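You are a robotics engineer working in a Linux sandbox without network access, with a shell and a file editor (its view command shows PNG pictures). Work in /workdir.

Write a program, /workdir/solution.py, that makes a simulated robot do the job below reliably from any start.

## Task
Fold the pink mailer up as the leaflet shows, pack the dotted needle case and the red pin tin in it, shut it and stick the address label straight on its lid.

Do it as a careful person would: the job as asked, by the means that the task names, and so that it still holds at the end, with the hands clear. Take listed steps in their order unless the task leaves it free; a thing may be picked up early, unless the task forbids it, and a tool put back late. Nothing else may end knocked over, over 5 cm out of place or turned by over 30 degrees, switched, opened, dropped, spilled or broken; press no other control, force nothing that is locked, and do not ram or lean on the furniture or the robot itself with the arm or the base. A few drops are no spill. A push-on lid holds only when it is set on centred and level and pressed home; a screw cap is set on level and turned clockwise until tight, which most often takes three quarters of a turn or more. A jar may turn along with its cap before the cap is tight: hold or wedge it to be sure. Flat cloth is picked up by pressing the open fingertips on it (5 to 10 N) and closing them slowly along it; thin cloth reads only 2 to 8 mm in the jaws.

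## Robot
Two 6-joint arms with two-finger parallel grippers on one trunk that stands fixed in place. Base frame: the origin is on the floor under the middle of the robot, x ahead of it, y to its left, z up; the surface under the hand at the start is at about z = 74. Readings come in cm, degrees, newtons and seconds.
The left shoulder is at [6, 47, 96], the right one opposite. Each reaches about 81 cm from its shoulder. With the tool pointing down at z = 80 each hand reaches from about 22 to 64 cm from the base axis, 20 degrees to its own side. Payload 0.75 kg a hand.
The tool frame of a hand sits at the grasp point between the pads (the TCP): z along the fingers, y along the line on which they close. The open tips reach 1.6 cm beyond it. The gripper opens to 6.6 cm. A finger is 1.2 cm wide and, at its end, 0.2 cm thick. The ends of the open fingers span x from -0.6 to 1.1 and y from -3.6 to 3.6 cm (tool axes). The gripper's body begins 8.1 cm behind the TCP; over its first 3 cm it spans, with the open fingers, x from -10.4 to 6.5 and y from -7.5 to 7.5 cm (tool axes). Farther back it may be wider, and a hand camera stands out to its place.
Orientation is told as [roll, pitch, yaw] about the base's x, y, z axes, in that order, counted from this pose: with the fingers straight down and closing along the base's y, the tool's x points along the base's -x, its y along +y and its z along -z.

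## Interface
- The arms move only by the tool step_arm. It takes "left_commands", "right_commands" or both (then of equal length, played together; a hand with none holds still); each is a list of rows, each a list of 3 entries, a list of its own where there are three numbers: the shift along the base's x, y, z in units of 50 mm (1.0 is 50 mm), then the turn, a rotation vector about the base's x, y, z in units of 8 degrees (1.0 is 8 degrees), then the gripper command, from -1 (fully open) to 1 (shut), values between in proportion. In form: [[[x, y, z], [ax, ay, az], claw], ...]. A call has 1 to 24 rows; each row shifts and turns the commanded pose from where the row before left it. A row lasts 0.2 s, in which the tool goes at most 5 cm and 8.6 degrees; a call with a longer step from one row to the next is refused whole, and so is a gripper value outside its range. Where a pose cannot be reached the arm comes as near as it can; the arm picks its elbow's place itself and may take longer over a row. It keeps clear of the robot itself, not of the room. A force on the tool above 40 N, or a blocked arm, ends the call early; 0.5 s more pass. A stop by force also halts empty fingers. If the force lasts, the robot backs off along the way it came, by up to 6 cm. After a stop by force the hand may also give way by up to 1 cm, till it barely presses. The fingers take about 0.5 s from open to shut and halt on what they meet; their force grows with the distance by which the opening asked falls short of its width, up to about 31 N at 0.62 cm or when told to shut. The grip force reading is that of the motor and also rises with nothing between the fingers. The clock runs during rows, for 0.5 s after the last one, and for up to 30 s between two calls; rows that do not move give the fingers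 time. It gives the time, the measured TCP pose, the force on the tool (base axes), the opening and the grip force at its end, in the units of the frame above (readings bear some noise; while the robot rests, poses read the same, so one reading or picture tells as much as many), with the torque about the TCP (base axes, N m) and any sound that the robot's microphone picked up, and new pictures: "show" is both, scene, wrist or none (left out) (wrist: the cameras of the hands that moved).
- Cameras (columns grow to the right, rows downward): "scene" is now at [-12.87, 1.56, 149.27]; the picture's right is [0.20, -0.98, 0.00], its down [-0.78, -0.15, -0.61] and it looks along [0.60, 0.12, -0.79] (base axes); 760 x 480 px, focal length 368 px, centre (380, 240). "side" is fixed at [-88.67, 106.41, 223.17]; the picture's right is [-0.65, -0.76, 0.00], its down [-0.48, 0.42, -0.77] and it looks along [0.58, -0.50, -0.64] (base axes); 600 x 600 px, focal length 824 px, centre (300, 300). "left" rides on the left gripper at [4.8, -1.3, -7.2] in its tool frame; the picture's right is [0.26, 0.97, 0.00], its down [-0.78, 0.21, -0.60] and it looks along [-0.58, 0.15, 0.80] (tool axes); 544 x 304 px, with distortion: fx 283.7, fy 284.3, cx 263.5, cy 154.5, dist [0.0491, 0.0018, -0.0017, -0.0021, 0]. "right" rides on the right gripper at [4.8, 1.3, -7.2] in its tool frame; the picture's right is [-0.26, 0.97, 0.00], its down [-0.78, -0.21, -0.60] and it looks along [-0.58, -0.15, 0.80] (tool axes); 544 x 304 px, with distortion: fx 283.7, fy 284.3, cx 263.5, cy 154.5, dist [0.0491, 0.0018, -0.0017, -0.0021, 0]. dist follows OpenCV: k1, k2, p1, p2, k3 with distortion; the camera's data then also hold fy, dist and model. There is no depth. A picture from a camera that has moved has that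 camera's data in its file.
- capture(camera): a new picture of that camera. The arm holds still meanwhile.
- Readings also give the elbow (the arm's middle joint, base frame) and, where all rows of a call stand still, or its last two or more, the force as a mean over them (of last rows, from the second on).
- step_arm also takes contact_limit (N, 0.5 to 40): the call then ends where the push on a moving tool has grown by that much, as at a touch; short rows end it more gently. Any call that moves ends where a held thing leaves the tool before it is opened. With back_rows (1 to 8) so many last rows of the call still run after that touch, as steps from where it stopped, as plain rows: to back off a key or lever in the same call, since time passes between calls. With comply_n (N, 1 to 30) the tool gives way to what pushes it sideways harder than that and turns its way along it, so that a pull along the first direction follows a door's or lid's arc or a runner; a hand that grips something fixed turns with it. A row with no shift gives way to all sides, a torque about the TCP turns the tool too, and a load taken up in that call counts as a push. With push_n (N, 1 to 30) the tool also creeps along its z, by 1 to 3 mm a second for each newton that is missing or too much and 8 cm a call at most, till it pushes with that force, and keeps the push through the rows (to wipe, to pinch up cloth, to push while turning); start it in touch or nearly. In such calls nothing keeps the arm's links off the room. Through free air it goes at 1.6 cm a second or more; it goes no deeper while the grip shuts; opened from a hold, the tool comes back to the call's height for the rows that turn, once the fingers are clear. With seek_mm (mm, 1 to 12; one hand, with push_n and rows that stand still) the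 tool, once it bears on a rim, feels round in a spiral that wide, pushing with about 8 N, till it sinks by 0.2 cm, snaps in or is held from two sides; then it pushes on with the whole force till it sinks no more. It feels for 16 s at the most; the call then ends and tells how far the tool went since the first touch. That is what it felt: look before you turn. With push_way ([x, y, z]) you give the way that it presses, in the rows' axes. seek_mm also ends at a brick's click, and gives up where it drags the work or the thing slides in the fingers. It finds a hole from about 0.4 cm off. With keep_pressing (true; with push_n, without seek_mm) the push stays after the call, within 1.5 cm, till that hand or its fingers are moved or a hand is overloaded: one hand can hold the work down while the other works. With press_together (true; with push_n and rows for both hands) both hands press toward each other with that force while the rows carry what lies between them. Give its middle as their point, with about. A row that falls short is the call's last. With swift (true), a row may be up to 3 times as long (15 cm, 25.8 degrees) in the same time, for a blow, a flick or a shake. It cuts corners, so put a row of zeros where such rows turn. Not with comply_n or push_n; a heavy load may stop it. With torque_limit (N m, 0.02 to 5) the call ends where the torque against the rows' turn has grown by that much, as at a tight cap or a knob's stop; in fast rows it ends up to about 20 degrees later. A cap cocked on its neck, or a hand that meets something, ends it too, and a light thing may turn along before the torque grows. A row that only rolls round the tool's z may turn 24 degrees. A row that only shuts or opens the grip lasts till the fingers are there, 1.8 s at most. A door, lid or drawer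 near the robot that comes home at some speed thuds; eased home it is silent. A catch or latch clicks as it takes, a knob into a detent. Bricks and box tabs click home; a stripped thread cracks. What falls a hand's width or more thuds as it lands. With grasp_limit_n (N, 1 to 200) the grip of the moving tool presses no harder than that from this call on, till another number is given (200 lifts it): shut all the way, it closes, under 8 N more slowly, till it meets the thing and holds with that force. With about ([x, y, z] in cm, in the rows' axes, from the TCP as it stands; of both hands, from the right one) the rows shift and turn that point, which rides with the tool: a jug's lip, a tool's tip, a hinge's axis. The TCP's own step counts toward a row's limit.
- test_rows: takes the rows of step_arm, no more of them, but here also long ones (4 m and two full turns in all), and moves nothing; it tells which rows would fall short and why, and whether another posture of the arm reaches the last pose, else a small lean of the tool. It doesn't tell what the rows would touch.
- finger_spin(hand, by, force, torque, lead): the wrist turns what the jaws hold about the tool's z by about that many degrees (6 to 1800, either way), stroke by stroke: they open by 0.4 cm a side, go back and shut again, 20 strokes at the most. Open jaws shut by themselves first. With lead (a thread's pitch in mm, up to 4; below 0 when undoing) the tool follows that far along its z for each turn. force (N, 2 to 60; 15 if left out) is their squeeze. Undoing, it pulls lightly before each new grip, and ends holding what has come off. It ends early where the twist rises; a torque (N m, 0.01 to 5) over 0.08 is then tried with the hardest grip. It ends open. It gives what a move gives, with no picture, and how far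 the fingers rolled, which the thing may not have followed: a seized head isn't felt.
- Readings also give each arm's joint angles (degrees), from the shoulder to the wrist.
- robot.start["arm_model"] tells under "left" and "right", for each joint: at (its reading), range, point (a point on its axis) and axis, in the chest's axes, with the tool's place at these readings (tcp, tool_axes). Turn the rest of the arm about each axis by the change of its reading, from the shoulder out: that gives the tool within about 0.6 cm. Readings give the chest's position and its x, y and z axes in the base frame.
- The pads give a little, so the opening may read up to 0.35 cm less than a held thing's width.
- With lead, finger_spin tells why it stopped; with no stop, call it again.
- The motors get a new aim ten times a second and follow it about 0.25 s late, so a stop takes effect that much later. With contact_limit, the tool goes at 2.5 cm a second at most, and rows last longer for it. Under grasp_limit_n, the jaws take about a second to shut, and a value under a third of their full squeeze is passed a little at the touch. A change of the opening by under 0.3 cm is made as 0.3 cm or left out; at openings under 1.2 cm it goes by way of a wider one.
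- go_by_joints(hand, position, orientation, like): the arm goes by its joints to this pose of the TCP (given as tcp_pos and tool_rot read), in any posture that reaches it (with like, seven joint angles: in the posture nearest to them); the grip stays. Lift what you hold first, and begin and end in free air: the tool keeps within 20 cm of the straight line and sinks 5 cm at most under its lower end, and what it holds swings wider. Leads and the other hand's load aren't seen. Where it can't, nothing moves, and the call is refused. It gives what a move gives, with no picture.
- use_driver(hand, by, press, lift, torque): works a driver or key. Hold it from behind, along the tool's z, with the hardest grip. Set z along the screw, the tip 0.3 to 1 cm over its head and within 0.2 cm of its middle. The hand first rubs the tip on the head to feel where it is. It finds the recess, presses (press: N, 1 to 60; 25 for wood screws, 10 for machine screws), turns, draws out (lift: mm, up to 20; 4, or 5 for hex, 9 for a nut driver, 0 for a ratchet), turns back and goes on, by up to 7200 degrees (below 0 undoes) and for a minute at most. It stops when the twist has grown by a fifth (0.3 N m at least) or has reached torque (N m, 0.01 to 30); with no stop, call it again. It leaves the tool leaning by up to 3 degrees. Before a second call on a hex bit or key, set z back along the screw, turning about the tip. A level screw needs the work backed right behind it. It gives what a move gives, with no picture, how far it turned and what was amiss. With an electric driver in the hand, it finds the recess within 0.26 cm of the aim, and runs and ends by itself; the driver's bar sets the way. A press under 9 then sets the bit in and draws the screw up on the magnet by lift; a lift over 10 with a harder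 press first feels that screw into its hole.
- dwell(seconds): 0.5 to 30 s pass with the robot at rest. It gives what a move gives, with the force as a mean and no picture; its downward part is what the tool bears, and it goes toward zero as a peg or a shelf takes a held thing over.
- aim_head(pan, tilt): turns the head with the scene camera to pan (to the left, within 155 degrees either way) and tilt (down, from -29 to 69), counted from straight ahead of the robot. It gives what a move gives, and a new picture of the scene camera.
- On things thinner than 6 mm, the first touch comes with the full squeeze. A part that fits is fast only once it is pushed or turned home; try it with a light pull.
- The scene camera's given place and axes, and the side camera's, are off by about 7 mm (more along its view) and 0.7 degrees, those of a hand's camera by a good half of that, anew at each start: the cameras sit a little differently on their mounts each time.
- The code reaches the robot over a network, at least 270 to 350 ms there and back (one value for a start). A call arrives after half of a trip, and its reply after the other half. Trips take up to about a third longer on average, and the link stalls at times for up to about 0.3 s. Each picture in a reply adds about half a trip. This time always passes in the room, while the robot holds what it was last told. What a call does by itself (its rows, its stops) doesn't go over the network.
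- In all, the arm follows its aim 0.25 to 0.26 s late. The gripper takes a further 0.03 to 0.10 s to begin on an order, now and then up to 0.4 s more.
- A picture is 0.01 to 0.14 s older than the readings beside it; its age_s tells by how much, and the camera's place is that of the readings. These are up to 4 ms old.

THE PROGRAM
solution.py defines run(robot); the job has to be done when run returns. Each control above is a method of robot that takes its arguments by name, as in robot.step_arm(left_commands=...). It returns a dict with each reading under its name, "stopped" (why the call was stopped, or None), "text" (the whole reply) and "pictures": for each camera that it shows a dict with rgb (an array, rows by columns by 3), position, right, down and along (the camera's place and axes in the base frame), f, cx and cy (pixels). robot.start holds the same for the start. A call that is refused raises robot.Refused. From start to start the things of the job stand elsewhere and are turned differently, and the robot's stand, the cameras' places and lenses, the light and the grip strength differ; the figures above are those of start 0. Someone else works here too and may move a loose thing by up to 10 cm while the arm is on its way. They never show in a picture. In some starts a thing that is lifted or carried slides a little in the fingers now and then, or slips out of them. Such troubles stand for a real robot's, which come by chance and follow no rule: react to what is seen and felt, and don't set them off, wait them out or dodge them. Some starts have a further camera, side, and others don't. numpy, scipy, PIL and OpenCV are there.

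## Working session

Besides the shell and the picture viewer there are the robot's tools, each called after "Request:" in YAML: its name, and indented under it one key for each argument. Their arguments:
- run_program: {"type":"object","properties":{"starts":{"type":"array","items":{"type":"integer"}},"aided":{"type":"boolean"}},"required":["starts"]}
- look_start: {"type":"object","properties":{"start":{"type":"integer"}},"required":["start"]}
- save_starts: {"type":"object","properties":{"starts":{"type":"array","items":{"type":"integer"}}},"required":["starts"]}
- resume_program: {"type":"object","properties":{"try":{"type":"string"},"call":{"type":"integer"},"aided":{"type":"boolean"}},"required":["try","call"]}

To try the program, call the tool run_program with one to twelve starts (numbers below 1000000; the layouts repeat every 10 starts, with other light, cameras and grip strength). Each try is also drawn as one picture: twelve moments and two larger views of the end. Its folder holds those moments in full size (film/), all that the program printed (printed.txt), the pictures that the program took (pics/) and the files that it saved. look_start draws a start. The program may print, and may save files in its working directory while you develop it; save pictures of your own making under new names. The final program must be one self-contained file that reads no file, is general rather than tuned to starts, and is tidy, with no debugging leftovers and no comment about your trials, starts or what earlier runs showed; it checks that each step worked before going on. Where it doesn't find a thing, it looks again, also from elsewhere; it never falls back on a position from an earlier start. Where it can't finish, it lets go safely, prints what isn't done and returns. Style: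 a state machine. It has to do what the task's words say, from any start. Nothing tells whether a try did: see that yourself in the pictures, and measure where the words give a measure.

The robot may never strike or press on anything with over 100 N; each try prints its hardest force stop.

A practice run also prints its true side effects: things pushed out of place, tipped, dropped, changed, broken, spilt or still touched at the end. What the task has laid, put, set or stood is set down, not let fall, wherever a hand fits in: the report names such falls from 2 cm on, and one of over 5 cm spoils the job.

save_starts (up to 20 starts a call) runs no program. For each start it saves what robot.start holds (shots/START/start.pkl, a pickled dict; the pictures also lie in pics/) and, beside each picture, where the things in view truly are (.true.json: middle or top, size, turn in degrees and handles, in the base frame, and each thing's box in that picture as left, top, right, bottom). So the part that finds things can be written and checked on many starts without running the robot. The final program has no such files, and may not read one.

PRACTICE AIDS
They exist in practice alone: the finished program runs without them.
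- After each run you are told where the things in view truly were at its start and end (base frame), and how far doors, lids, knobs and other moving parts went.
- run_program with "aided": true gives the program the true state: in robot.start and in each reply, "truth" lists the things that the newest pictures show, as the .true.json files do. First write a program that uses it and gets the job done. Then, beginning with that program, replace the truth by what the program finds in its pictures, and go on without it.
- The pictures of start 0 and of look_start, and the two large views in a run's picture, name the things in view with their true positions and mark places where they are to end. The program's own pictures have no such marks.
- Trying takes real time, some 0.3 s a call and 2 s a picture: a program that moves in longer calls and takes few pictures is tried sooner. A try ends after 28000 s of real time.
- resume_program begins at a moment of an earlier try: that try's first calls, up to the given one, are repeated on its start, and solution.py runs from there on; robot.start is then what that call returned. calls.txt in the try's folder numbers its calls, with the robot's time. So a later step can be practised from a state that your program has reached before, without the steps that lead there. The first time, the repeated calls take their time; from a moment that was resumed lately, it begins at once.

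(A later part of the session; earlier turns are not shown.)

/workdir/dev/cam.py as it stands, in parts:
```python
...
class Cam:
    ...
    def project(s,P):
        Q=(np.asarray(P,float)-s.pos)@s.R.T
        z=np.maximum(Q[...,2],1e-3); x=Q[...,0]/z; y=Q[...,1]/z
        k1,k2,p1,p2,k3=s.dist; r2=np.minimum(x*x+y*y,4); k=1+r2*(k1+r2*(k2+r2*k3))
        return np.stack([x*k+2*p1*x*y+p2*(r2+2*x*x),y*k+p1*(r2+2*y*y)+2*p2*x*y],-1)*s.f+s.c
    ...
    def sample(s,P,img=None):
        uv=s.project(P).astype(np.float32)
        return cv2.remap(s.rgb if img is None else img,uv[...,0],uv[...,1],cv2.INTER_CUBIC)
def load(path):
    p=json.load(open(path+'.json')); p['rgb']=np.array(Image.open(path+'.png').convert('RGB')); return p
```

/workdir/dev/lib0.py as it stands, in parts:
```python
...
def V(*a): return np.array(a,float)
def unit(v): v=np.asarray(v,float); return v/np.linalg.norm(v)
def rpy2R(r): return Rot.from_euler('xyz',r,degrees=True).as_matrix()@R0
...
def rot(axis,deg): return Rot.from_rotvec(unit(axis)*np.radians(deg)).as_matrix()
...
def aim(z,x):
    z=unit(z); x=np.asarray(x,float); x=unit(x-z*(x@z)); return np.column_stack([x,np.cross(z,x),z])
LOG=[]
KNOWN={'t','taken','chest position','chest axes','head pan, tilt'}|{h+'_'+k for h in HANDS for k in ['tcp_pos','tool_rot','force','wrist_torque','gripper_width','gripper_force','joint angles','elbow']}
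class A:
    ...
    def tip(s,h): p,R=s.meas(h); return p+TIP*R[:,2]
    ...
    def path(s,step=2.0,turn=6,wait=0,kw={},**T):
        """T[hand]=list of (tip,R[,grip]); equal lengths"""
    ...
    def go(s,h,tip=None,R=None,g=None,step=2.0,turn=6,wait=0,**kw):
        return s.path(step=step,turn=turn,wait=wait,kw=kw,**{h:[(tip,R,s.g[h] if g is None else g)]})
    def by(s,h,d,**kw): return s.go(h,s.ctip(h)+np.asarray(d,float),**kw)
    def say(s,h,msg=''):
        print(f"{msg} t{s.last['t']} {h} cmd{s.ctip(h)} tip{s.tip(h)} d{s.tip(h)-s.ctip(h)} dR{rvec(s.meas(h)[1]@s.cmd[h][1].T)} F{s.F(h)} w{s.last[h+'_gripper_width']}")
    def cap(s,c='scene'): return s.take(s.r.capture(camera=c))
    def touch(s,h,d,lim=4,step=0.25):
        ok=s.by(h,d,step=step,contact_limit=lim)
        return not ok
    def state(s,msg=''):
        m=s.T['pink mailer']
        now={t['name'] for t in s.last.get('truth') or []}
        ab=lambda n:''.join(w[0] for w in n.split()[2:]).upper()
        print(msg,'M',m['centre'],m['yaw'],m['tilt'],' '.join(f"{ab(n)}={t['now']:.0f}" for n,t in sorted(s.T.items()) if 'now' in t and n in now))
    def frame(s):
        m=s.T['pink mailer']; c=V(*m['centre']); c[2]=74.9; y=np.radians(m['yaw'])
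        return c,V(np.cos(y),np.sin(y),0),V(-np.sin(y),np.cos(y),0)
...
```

View /workdir/tmp/a.png

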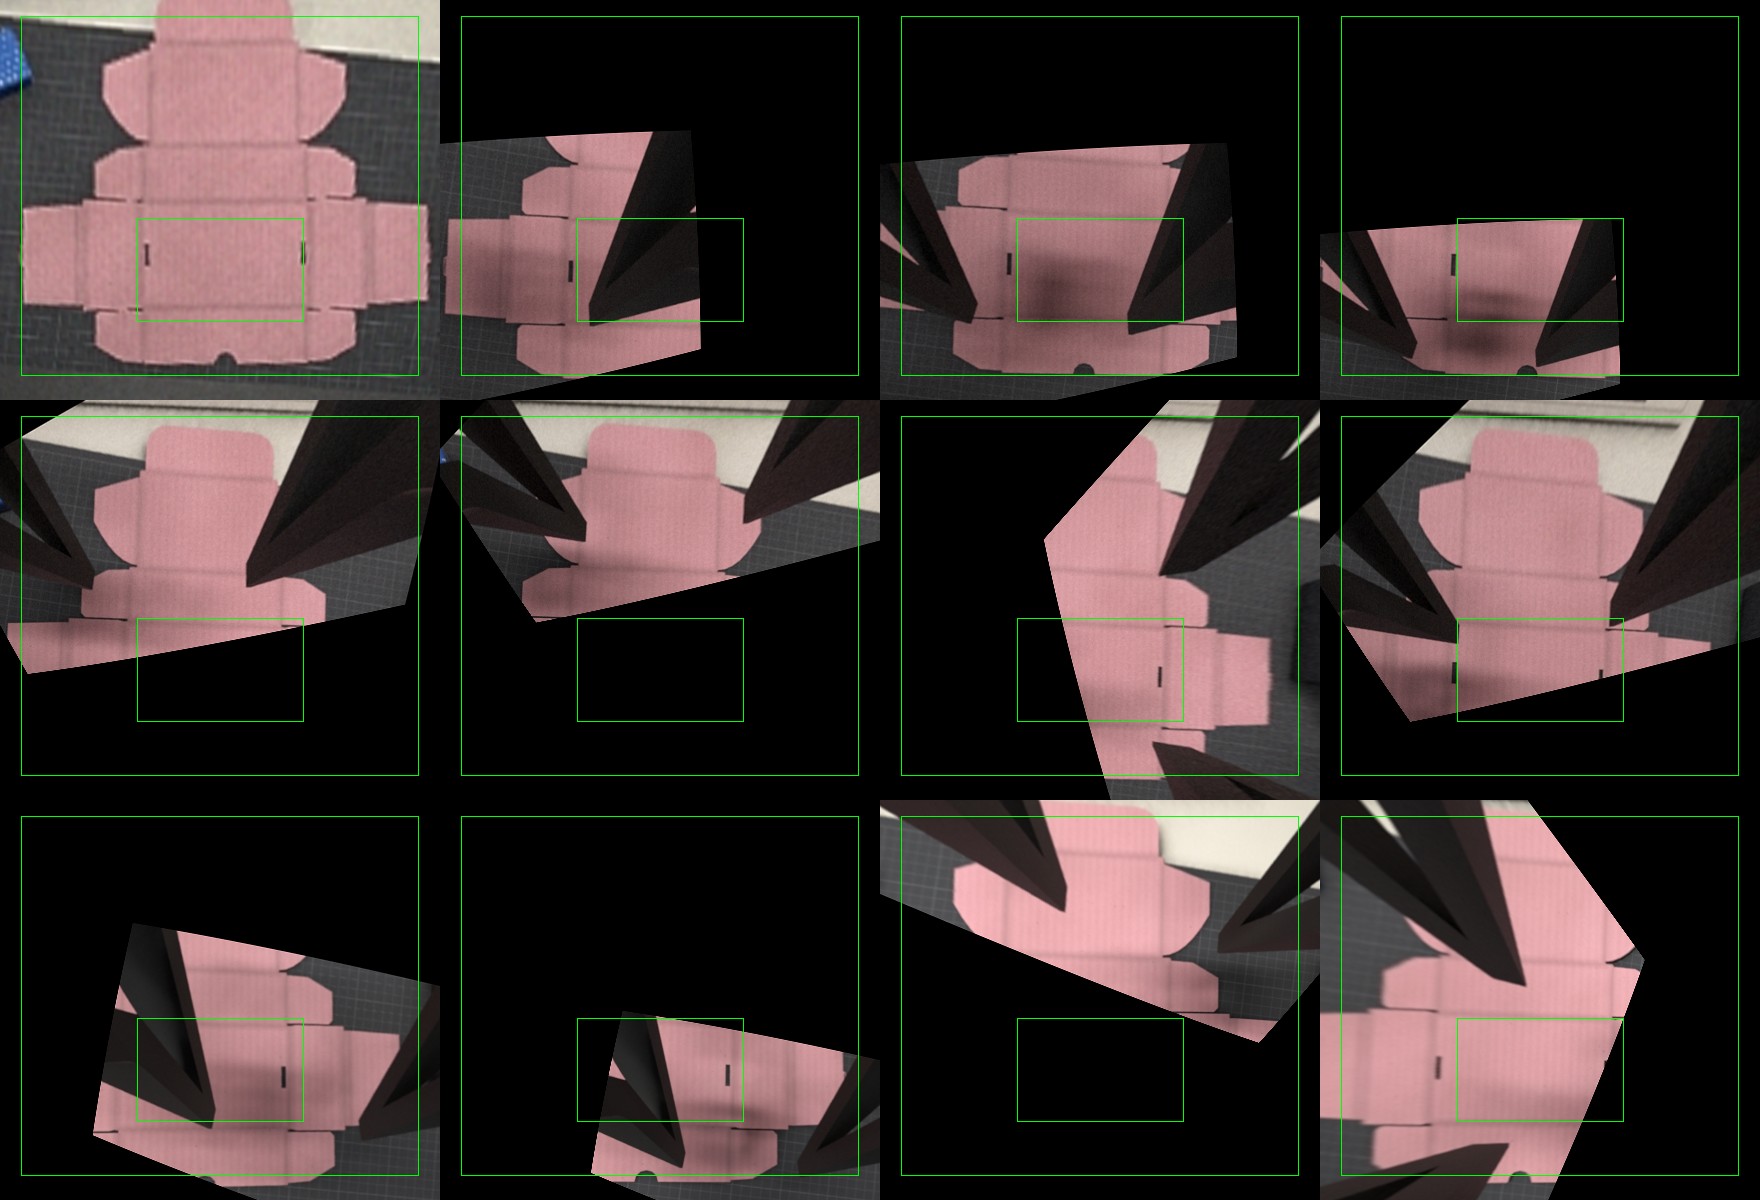

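```bash
cd /workdir; cat > dev/bundle.py <<'EOF'
import sys; sys.path.insert(0,'dev')
from cam import *
from scipy.optimize import least_squares
from scipy.ndimage import map_coordinates, gaussian_filter
import pickle
half=np.array([(1.1,-10.6),(7.9,-10.6),(8.0,-10.5),(10.1,-10.5),(12.5,-9.1),(12.5,-5.5),(8.3,-5.5),(8.3,-5.15),(13.85,-5.15),(13.85,-4.75),(19.75,-4.75),(19.75,-1.0),(20.0,-1.0),(20.0,1.0),(19.75,1.0),(19.75,4.75),(13.85,4.75),(13.85,5.15),(8.3,5.15),(8.3,5.5),(12.5,5.5),(12.5,9.1),(10.1,10.5),(8.0,10.5),(7.5,10.8),(9.3,11.7),(10.7,13.2),(11.5,14.8),(11.5,18.4),(7.3,20.0),(7.3,20.5),(6.4,20.5),(6.4,23.3),(5.9,24.7),(4.4,25.3),(0,25.3)])
def edges(H):
    A=H[:-1];B=H[1:]; m=np.array([-1,1])
    return np.vstack([A,B*m]),np.vstack([B,A*m])
def samples(H):
    A,B=edges(H); idx=[];fr=[]
    for i,(a,b) in enumerate(zip(A,B)):
        L=np.linalg.norm(b-a)
        if L<1.0: continue
        if abs(abs(a[1])-5.5)<.3 and abs(abs(b[1])-5.5)<.3 and abs(a[1])>5.25: continue
        n=max(2,int(L/0.4))
        for f in np.linspace(0.3/L,1-0.3/L,n):
            p=a+(b-a)*f
            if abs(abs(p[1])-5.15)<.1 and abs(p[0])<12.8: continue
            idx.append(i);fr.append(f)
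    return np.array(idx),np.array(fr)
IDX,FR=samples(half)
def pts(H):
    A,B=edges(H); d=B[IDX]-A[IDX]; n=np.stack([d[:,1],-d[:,0]],1); n/=np.linalg.norm(n,axis=1)[:,None]
    return A[IDX]+d*FR[:,None],n
def lift(p,z=0.0): return np.c_[p,np.full(len(p),z)]
def posed(cam,x):
    import copy
    c=copy.copy(cam); c.pos=cam.pos+x[:3]; c.R=cam.R@Rot.from_rotvec(np.radians(x[3:])).as_matrix().T; return c
def measure(cam,H,rng):
    p,n=pts(H); P=lift(p); uv=cam.project(P); nn=cam.project(lift(p+0.05*n))-uv
    tt=cam.project(lift(p+0.05*np.c_[-n[:,1],n[:,0]]))-uv; tt/=np.linalg.norm(tt,axis=1)[:,None]
    N=np.c_[tt[:,1],-tt[:,0]]; N*=np.sign((N*nn).sum(1))[:,None]
    s=np.arange(-rng,rng+.01,0.5); Q=uv[:,None]+N[:,None]*s[None,:,None]
    h,w=cam.pk.shape
    ok=((Q[...,0]>1)&(Q[...,0]<w-2)&(Q[...,1]>1)&(Q[...,1]<h-2)).all(1)&((P-cam.pos)@cam.R[2]>3)
    v=map_coordinates(cam.pk,[Q[...,1],Q[...,0]],order=1); g=-(v[:,2:]-v[:,:-2]); k=g.argmax(1); gm=g.max(1)
    kk=np.clip(k,1,g.shape[1]-2); r=np.arange(len(k)); a,b,c=g[r,kk-1],g[r,kk],g[r,kk+1]
    off=s[1:-1][kk]+0.5*np.clip(0.5*(a-c)/(a-2*b+c-1e-9),-1,1)
    E=uv+N*off[:,None]; O=E+N*4
    dark=map_coordinates(cam.gray,[O[:,1],O[:,0]],order=1)
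    ok&=(gm>6)&(k==kk)&(dark>cam.dk)
    return ok,E,N
def prep(path,c,yaw):
    p=load(path); cam=Cam(p); y=np.radians(yaw); M=np.array([[np.cos(y),np.sin(y),0],[-np.sin(y),np.cos(y),0],[0,0,1]])
    cam.pos=M@(cam.pos-c); cam.R=cam.R@M.T; f=cam.rgb.astype(float)
    cam.pk=gaussian_filter(f[...,0]-f[...,1],0.8); cam.gray=gaussian_filter(f[...,1],1.0); cam.dk=0.3*np.median(f[...,1][cam.pk>40]) if 'scene' not in path else 0
    return cam
def fitcam(cam,H):
    # coarse: shift search on the rectified mask
    S=4; U,Vv=np.meshgrid(np.arange(-26,26,1/S),np.arange(-17,31,1/S)); P=np.stack([U,Vv,0*U],-1)
    pk=cam.sample(P,cam.pk.astype(np.float32)); gr=cam.sample(P,cam.gray.astype(np.float32))
    sc=np.where(pk>25,1.,np.where(gr>max(cam.dk,1),-1,0)).astype(np.float32)
    full=np.vstack([H,(H*[-1,1])[::-1]]); T=-np.ones((int(42*S),int(46*S)),np.float32); cv2.fillPoly(T,[((full+[23,14])*S).astype(np.int32)],1)
    r=cv2.matchTemplate(sc,T,cv2.TM_CCORR); j,i=np.unravel_index(r.argmax(),r.shape)
    x=np.array([-(i/S-3),-(j/S-3),0,0,0,0.])
    for rng in (14,10,6,4,3):
        ok,E,N=measure(posed(cam,x),H,rng if cam.dk else min(rng,5)); P=lift(pts(H)[0])[ok]
        f=lambda x:np.r_[((posed(cam,x).project(P)-E[ok])*N[ok]).sum(1),x*0.1]
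        s=least_squares(f,x,loss='cauchy',f_scale=rng/6); x=s.x
    return x,ok.sum(),np.median(np.abs(s.fun))
if __name__=='__main__':
    import glob
    cams=[];X=[];names=[]
    for run,c,yaw in (('006_start2',[34.0,1.7,75.1],-86),('006_start7',[34.7,1.0,75.1],-94.8)):
        for f in sorted(glob.glob(f'runs/{run}/pics/*.png')):
            if 'side' in f or '000_' in f or ('scene' in f and '002' not in f): continue
            cam=prep(f[:-4],np.array(c),yaw); x,n,e=fitcam(cam,half); print(f[5:],x.round(2),n,round(e,2))
            if n>60 and e<1.2: cams.append(cam);X.append(x);names.append(f)
    H=half.copy();X=np.array(X)
    for it in range(3):
        M=[measure(posed(c,x),H,4) for c,x in zip(cams,X)]
        def f(z):
            Hh=z[:H.size].reshape(-1,2); P=lift(pts(Hh)[0]); r=[((Hh-half)*2).ravel()]
            for c,x,(ok,E,N) in zip(cams,z[H.size:].reshape(-1,6),M): r.append(((posed(c,x).project(P[ok])-E[ok])*N[ok]).sum(1))
            return np.concatenate(r)
        s=least_squares(f,np.r_[H.ravel(),X.ravel()],loss='soft_l1',f_scale=0.5,max_nfev=8); H=s.x[:H.size].reshape(-1,2); X=s.x[H.size:].reshape(-1,6); print(np.median(np.abs(s.fun)))
    print(H.round(2).tolist()); pickle.dump((names,X,H),open('tmp/bundle.pkl','wb'))
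    S=36;U,Vv=np.meshgrid(np.arange(-1,21,1/S),np.arange(26,-11.5,-1/S)); acc=[]
    for c,x in zip(cams,X):
        if not c.dk: continue
        for sg in (1,-1):
            cc=posed(c,x); P=np.stack([U*sg,Vv,0*U],-1); im=cc.sample(P).astype(np.float16); g=cc.sample(P,cv2.erode(cv2.blur(c.gray.astype(np.float32),(9,9)),np.ones((9,9))))
            im*=150/np.float16(c.dk/0.3); im[g<c.dk*0.8]=np.nan; acc.append(im)
    out=np.concatenate([np.nanmedian(np.array([a[i:i+100] for a in acc],np.float32),0) for i in range(0,len(U),100)]); out=np.nan_to_num(out).clip(0,255).astype(np.uint8).copy()
    for p in H: cv2.circle(out,(int((p[0]+1)*S),int((26-p[1])*S)),2,(0,255,0),-1)
    for k in range(-11,27): cv2.putText(out,str(k),(0,int((26-k)*S)+4),0,0.4,(255,255,0)); cv2.line(out,(25,int((26-k)*S)),(36,int((26-k)*S)),(255,255,0))
    for k in range(0,21): cv2.putText(out,str(k),(int((k+1)*S)-6,12),0,0.4,(255,255,0)); cv2.line(out,(int((k+1)*S),14),(int((k+1)*S),24),(255,255,0))
    Image.fromarray(out).save('tmp/a.png')
EOF
time python3 dev/bundle.py 2>&1 | grep -v Warn
```

```text
006_start2/pics/002_scene.png [-0.98  0.53 -1.51 -0.64 -0.14 -0.43] 334 0.28
006_start2/pics/003_left.png [ 0.28  0.84  0.18 -1.85 -3.31  3.02] 87 0.33
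006_start2/pics/004_left.png [ 1.08 -0.54 -0.57  0.4  -1.47  1.63] 80 0.23
006_start2/pics/005_left.png [-0.01 -0.1  -0.1  -0.03  0.25  1.68] 21 0.1
006_start2/pics/006_left.png [ 0.32  0.26 -0.2   0.34 -2.59  2.21] 94 0.24
006_start2/pics/007_left.png [ 0.88  0.62  0.26 -0.64 -1.82  2.09] 66 0.23
006_start2/pics/008_left.png [-0.18  0.11 -0.08  0.22 -2.34  1.78] 114 0.23
006_start2/pics/009_left.png [-0.12  0.43 -0.3   0.65 -3.36  1.08] 123 0.37
006_start2/pics/010_left.png [ 0.64  1.39  0.37 -2.95 -3.23  3.42] 91 0.5
006_start2/pics/012_right.png [-2.22 -1.79 -0.6   5.1  -8.68  0.64] 62 0.21
006_start2/pics/013_right.png [-1.13  3.51  0.34 -5.13 -4.74 -2.67] 74 0.48
006_start2/pics/014_right.png [-0.45  1.98  1.42 -3.56 -2.1  -1.52] 44 0.25
006_start2/pics/015_right.png [-0.52  0.14 -0.25  0.09 -4.2   0.9 ] 95 0.29
006_start2/pics/016_right.png [ 0.   -0.83 -1.27  2.63 -3.38  2.2 ] 91 0.41
006_start2/pics/017_right.png [ 0.26  0.19 -0.12  1.05 -2.62  1.29] 129 0.35
006_start2/pics/018_right.png [-0.3  -0.33 -0.55  1.14 -3.37  1.61] 114 0.35
006_start2/pics/019_right.png [-1.21 -1.12 -0.48  3.72 -3.96  0.83] 72 0.25
006_start7/pics/002_scene.png [ 0.14  0.16  0.11  0.02  0.12 -0.46] 334 0.29
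006_start7/pics/003_left.png [ 2.13 -1.16  0.22  1.11  2.74 -1.2 ] 76 0.18
006_start7/pics/004_left.png [ 0.89 -0.43  0.5  -0.82 -0.43 -0.73] 59 0.24
006_start7/pics/005_left.png [ 3.   -0.51  1.14 -0.19 -0.97  0.02] 4 0.05
006_start7/pics/006_left.png [ 0.51 -0.63  0.75  0.46 -0.03 -0.97] 143 0.52
006_start7/pics/007_left.png [-0.05 -0.36  0.3   0.26 -0.98 -1.4 ] 89 0.27
006_start7/pics/008_left.png [-1.42  0.5  -0.12  0.88 -1.54 -0.93] 128 0.25
006_start7/pics/009_left.png [-0.68 -0.5   0.1   0.88 -1.58 -1.48] 117 0.32
006_start7/pics/010_left.png [ 1.44 -1.75  0.02  1.18 -0.11 -2.62] 80 0.23
006_start7/pics/012_right.png [ 0.84  1.33 -0.8  -1.14  2.34  4.34] 57 0.32
006_start7/pics/013_right.png [-0.23  2.9  -0.51 -3.75  1.68  1.1 ] 83 0.35
006_start7/pics/014_right.png [ 1.01  0.71 -0.54  0.12  5.16  3.8 ] 38 0.08
006_start7/pics/015_right.png [-0.33  0.12 -1.62  3.26 -1.3   4.75] 89 0.17
006_start7/pics/016_right.png [-0.3   0.3  -0.97  2.56 -1.57  4.99] 97 0.34
006_start7/pics/017_right.png [-0.46  0.49 -0.55  3.67 -1.32  6.05] 109 0.29
006_start7/pics/018_right.png [-0.35  0.08 -1.15  3.59 -1.23  5.37] 126 0.27
006_start7/pics/019_right.png [-0.72  1.25 -0.7   0.2  -1.31  3.44] 69 0.28
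0.20383612559858394
0.13433229294778046
0.12167114837549196
[[1.16, -10.61], [7.91, -10.59], [7.99, -10.4], [10.16, -10.25], [12.68, -8.8], [12.65, -5.5], [8.3, -5.5], [8.3, -5.14], [13.84, -5.31], [13.84, -4.9], [19.69, -4.58], [19.68, -1.01], [19.93, -1.0], [20.0, 1.0], [19.69, 1.0], [19.69, 4.59], [13.89, 4.89], [13.86, 5.29], [8.3, 5.31], [8.3, 5.5], [12.64, 5.5], [12.68, 8.82], [10.17, 10.27], [8.0, 10.4], [7.46, 10.79], [9.03, 11.47], [10.52, 13.04], [11.73, 15.0], [11.74, 18.27], [7.25, 19.85], [7.3, 20.5], [6.73, 20.5], [6.7, 23.58], [6.03, 24.75], [4.9, 25.31], [0.0, 25.32]]
real	0m44.879s
user	0m46.676s
sys	0m3.537s
```

View /workdir/tmp/a.png

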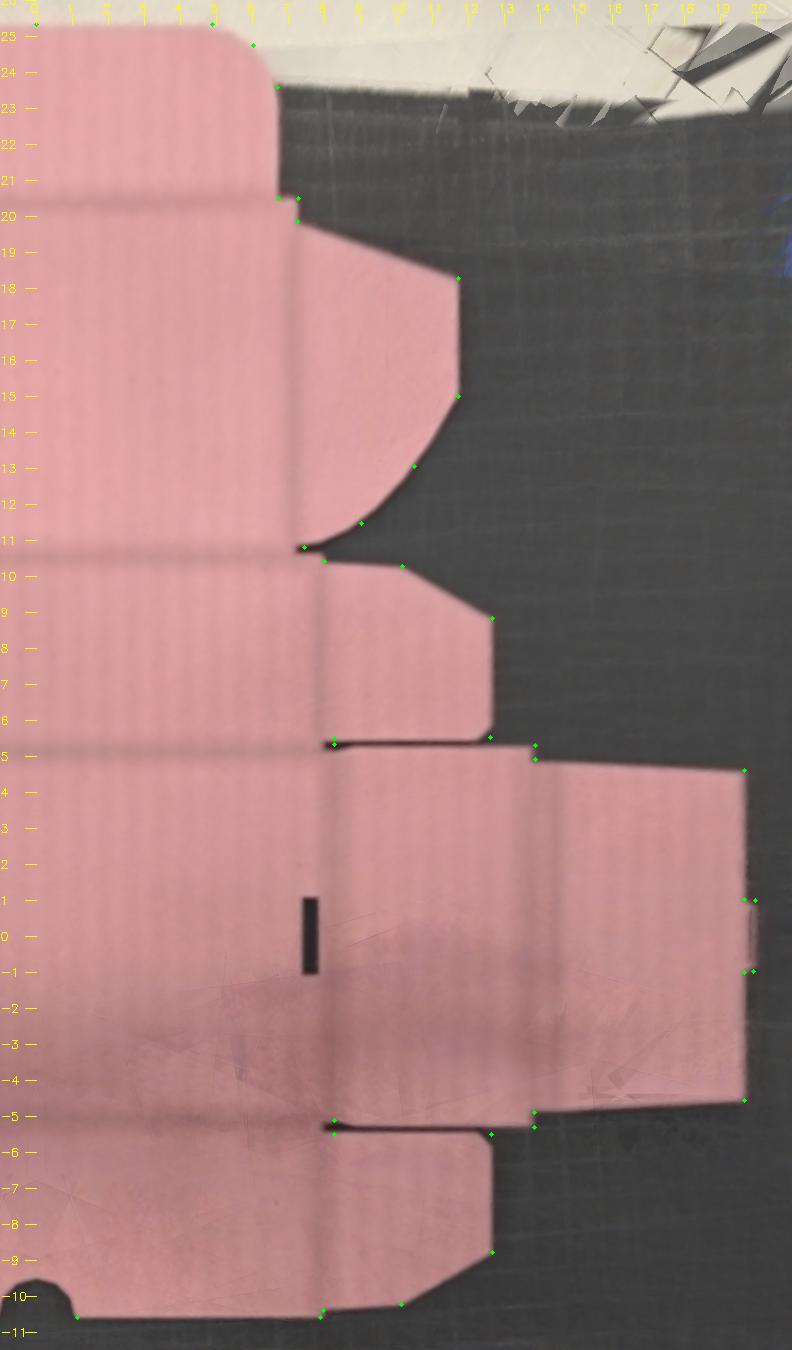

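```bash
cd /workdir; python3 - <<'EOF'
import sys,pickle; sys.path.insert(0,'dev')
from cam import *
from lib0 import *
from PIL import ImageDraw
W=Image.new('RGB',(400*4,300*4))
for j,(f,h) in enumerate([('006_start2/pics/004_left','left'),('006_start7/pics/009_left','left'),('006_start2/pics/018_right','right'),('006_start7/pics/018_right','right')]):
    L=pickle.load(open('runs/'+f.split('/')[0]+'/log.pkl','rb'))
    p=load('runs/'+f); cam=Cam(p)
    r=[r for r in L if h in r.get('pictures',{}) and np.allclose(r['pictures'][h]['position'],p['position'],atol=.02)][0]
    tp=np.array(r[h+'_tcp_pos']); R=rpy2R(r[h+'_tool_rot'])
    print(h,R.T@(cam.pos-tp),(cam.R@R).round(3).tolist(),r[h+'_gripper_width'])
    im=Image.fromarray((255*(cam.rgb/255.)**0.5).astype(np.uint8))
    W.paste(im.resize((800,447)).crop((0,0,800,300)),(0,300*j))
    for k,sg in enumerate((-1,1)):
        P=[(0.5,sg*3.3,1.6),(-0.5,sg*3.3,1.6),(0.5,sg*3.5,1.6),(-0.5,sg*3.5,1.6),(0,sg*3.3,0)]
        uv=cam.project(tp+np.array(P)@R.T); c=uv[:2].mean(0).astype(int)
        cr=im.crop((c[0]-40,c[1]-25,c[0]+40,c[1]+35)).resize((400,300),Image.BICUBIC); d=ImageDraw.Draw(cr)
        for q,col in zip(uv,['red','lime','orange','cyan','yellow']):
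            x,y=(q-c+[40,25]+0.5)*5; d.ellipse((x-2,y-2,x+2,y+2),fill=col)
        W.paste(cr,(800+400*k,300*j))
W.save('tmp/a.png')
EOF
```

```text
left [ 4.85 -1.24 -7.24] [[0.257, 0.967, 0.002], [-0.775, 0.207, -0.597], [-0.578, 0.152, 0.802]] 6.59
left [ 4.88 -1.27 -7.23] [[0.257, 0.967, -0.001], [-0.777, 0.206, -0.595], [-0.575, 0.154, 0.804]] 6.6
right [ 4.9   1.33 -7.27] [[-0.255, 0.967, 0.001], [-0.776, -0.204, -0.598], [-0.578, -0.153, 0.802]] 6.59
right [ 4.89  1.23 -7.35] [[-0.258, 0.966, -0.001], [-0.776, -0.207, -0.595], [-0.576, -0.153, 0.803]] 6.6
```

View /workdir/tmp/a.png

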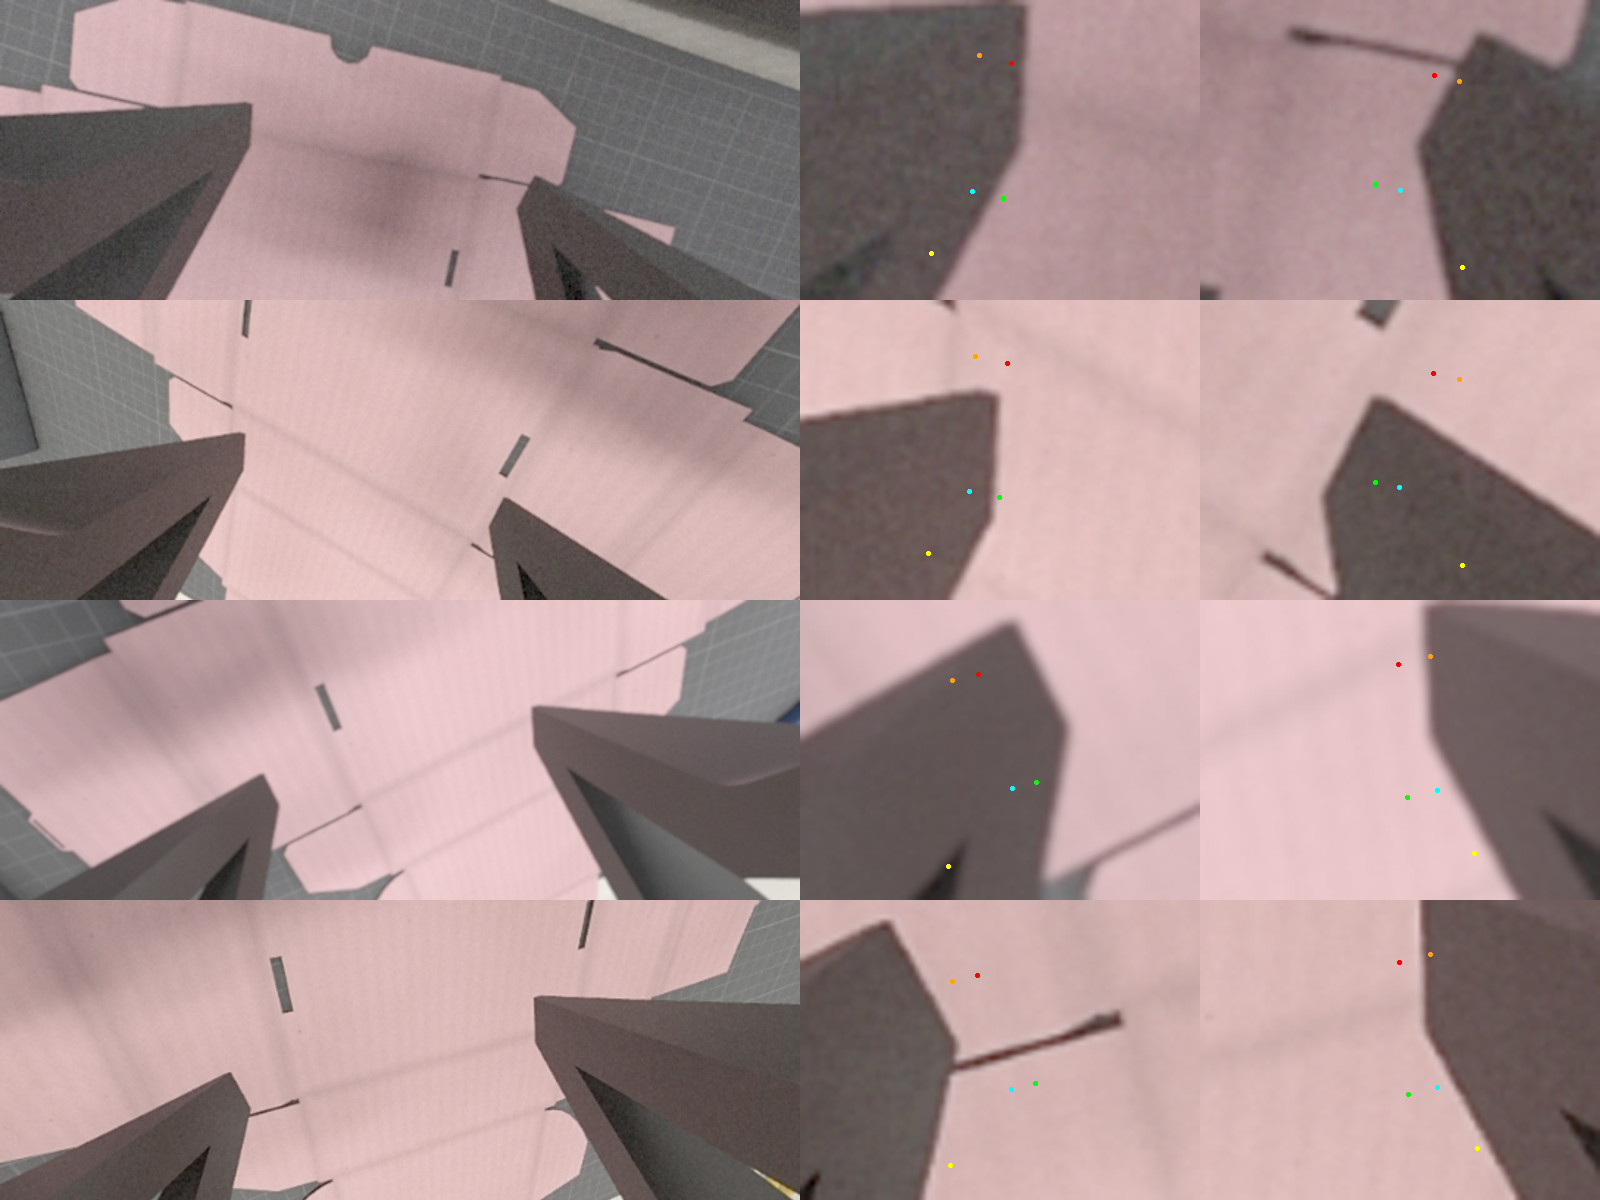

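Request:
save_starts:
  starts: [29,39,49,59,69,79,27,37,47,57,67,77]

```text
shots/29: start.pkl, pics/000_scene.true.json, pics/000_right.true.json, pics/000_left.true.json, pics/000_side.true.json
shots/39: start.pkl, pics/000_scene.true.json, pics/000_right.true.json, pics/000_left.true.json, pics/000_side.true.json
shots/49: start.pkl, pics/000_scene.true.json, pics/000_right.true.json, pics/000_left.true.json, pics/000_side.true.json
shots/59: start.pkl, pics/000_scene.true.json, pics/000_right.true.json, pics/000_left.true.json, pics/000_side.true.json
shots/69: start.pkl, pics/000_scene.true.json, pics/000_right.true.json, pics/000_left.true.json, pics/000_side.true.json
shots/79: start.pkl, pics/000_scene.true.json, pics/000_right.true.json, pics/000_left.true.json, pics/000_side.true.json
shots/27: start.pkl, pics/000_scene.true.json, pics/000_right.true.json, pics/000_left.true.json, pics/000_side.true.json
shots/37: start.pkl, pics/000_scene.true.json, pics/000_right.true.json, pics/000_left.true.json, pics/000_side.true.json
shots/47: start.pkl, pics/000_scene.true.json, pics/000_right.true.json, pics/000_left.true.json, pics/000_side.true.json
shots/57: start.pkl, pics/000_scene.true.json, pics/000_right.true.json, pics/000_left.true.json, pics/000_side.true.json
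shots/67: start.pkl, pics/000_scene.true.json, pics/000_right.true.json, pics/000_left.true.json, pics/000_side.true.json
shots/77: start.pkl, pics/000_scene.true.json, pics/000_right.true.json, pics/000_left.true.json, pics/000_side.true.json
```

```bash
cd /workdir; cat > dev/build.py <<'EOF'
import sys,glob,pickle,os,json
tab=json.load(open('dev/starts.json')) if os.path.exists('dev/starts.json') else {}
for f in glob.glob('shots/*/start.pkl'):
    s=f.split('/')[1]
    if s not in tab:
        d=pickle.load(open(f,'rb')); tab[s]=[d['pictures']['scene']['f'],d['head pan, tilt'][0]]
json.dump(tab,open('dev/starts.json','w'))
src=''.join(open('dev/'+f).read()+'\n' for f in sys.argv[1:])
src+='STARTS='+repr({int(k):v for k,v in tab.items()})+'''
def which(robot):
    try: k=(robot.start['pictures']['scene']['f'],robot.start['head pan, tilt'][0])
    except Exception: return -1
    return min(STARTS,key=lambda s:abs(STARTS[s][0]-k[0])+abs(STARTS[s][1]-k[1]))
'''
open('solution.py','w').write(src); compile(src,'s','exec')
EOF
cat > dev/e5.py <<'EOF'
def main(a):
    var=which(a.r)//10; print('variant',var)
    c,u,v=a.frame()
    Rl=rot(v,-35)@aim(-Z,-v) if (rot(v,-35)@-Z)@u>0 else rot(v,35)@aim(-Z,-v)
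    tilt=35 if var==3 else 10
    z=unit(-Z+v*np.tan(np.radians(tilt))-u*np.tan(np.radians(10)))
    Rr=aim(z,-u); y=Rr[:,1]*np.sign(Rr[:,1]@v)
    off=3.3*y
    hold=c-5*u+1*v
    e=c+4*u-(10.6+1.0)*v
    a.path(left=[(hold+8*Z,Rl,1),(hold+1.5*Z,Rl)],right=[(e+off+8*Z,Rr,-1),(e+off+1.5*Z,Rr)],step=3)
    a.touch('left',-3*Z); a.by('left',-1.3*Z,wait=1); a.say('left')
    a.touch('right',-3*Z); a.say('right'); print('A',a.tip('right')-off)
    def st(m=''): a.say('right',m); a.state()
    if var in (0,1):
        a.by('right',-0.7*Z,wait=1); st('pre')
        a.go('right',None,None,g=1,wait=3,grasp_limit_n=[6,12][var],show='wrist'); st('shut')
        for k in range(7):
            a.by('right',0.6*Z+0.05*k*v,step=0.2); st(k)
            if k in(2,6): a.cap('right')
    else:
        a.by('right',-0.4*Z,wait=1); st('pre')
        tang=unit(np.cross(a.tip('right')-V(6,-47,0),Z)); tang=tang/(tang@v)
        for k in range(4):
            a.by('right',0.5*tang,step=0.25); st(k)
        a.cap('right')
        for k in range(7):
            a.by('right',0.6*Z+0.05*k*v,step=0.2); st(k)
            if k in(2,6): a.cap('right')
    a.cap()
EOF
python3 dev/build.py lib0.py e5.py
```

```text
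(no output)
```

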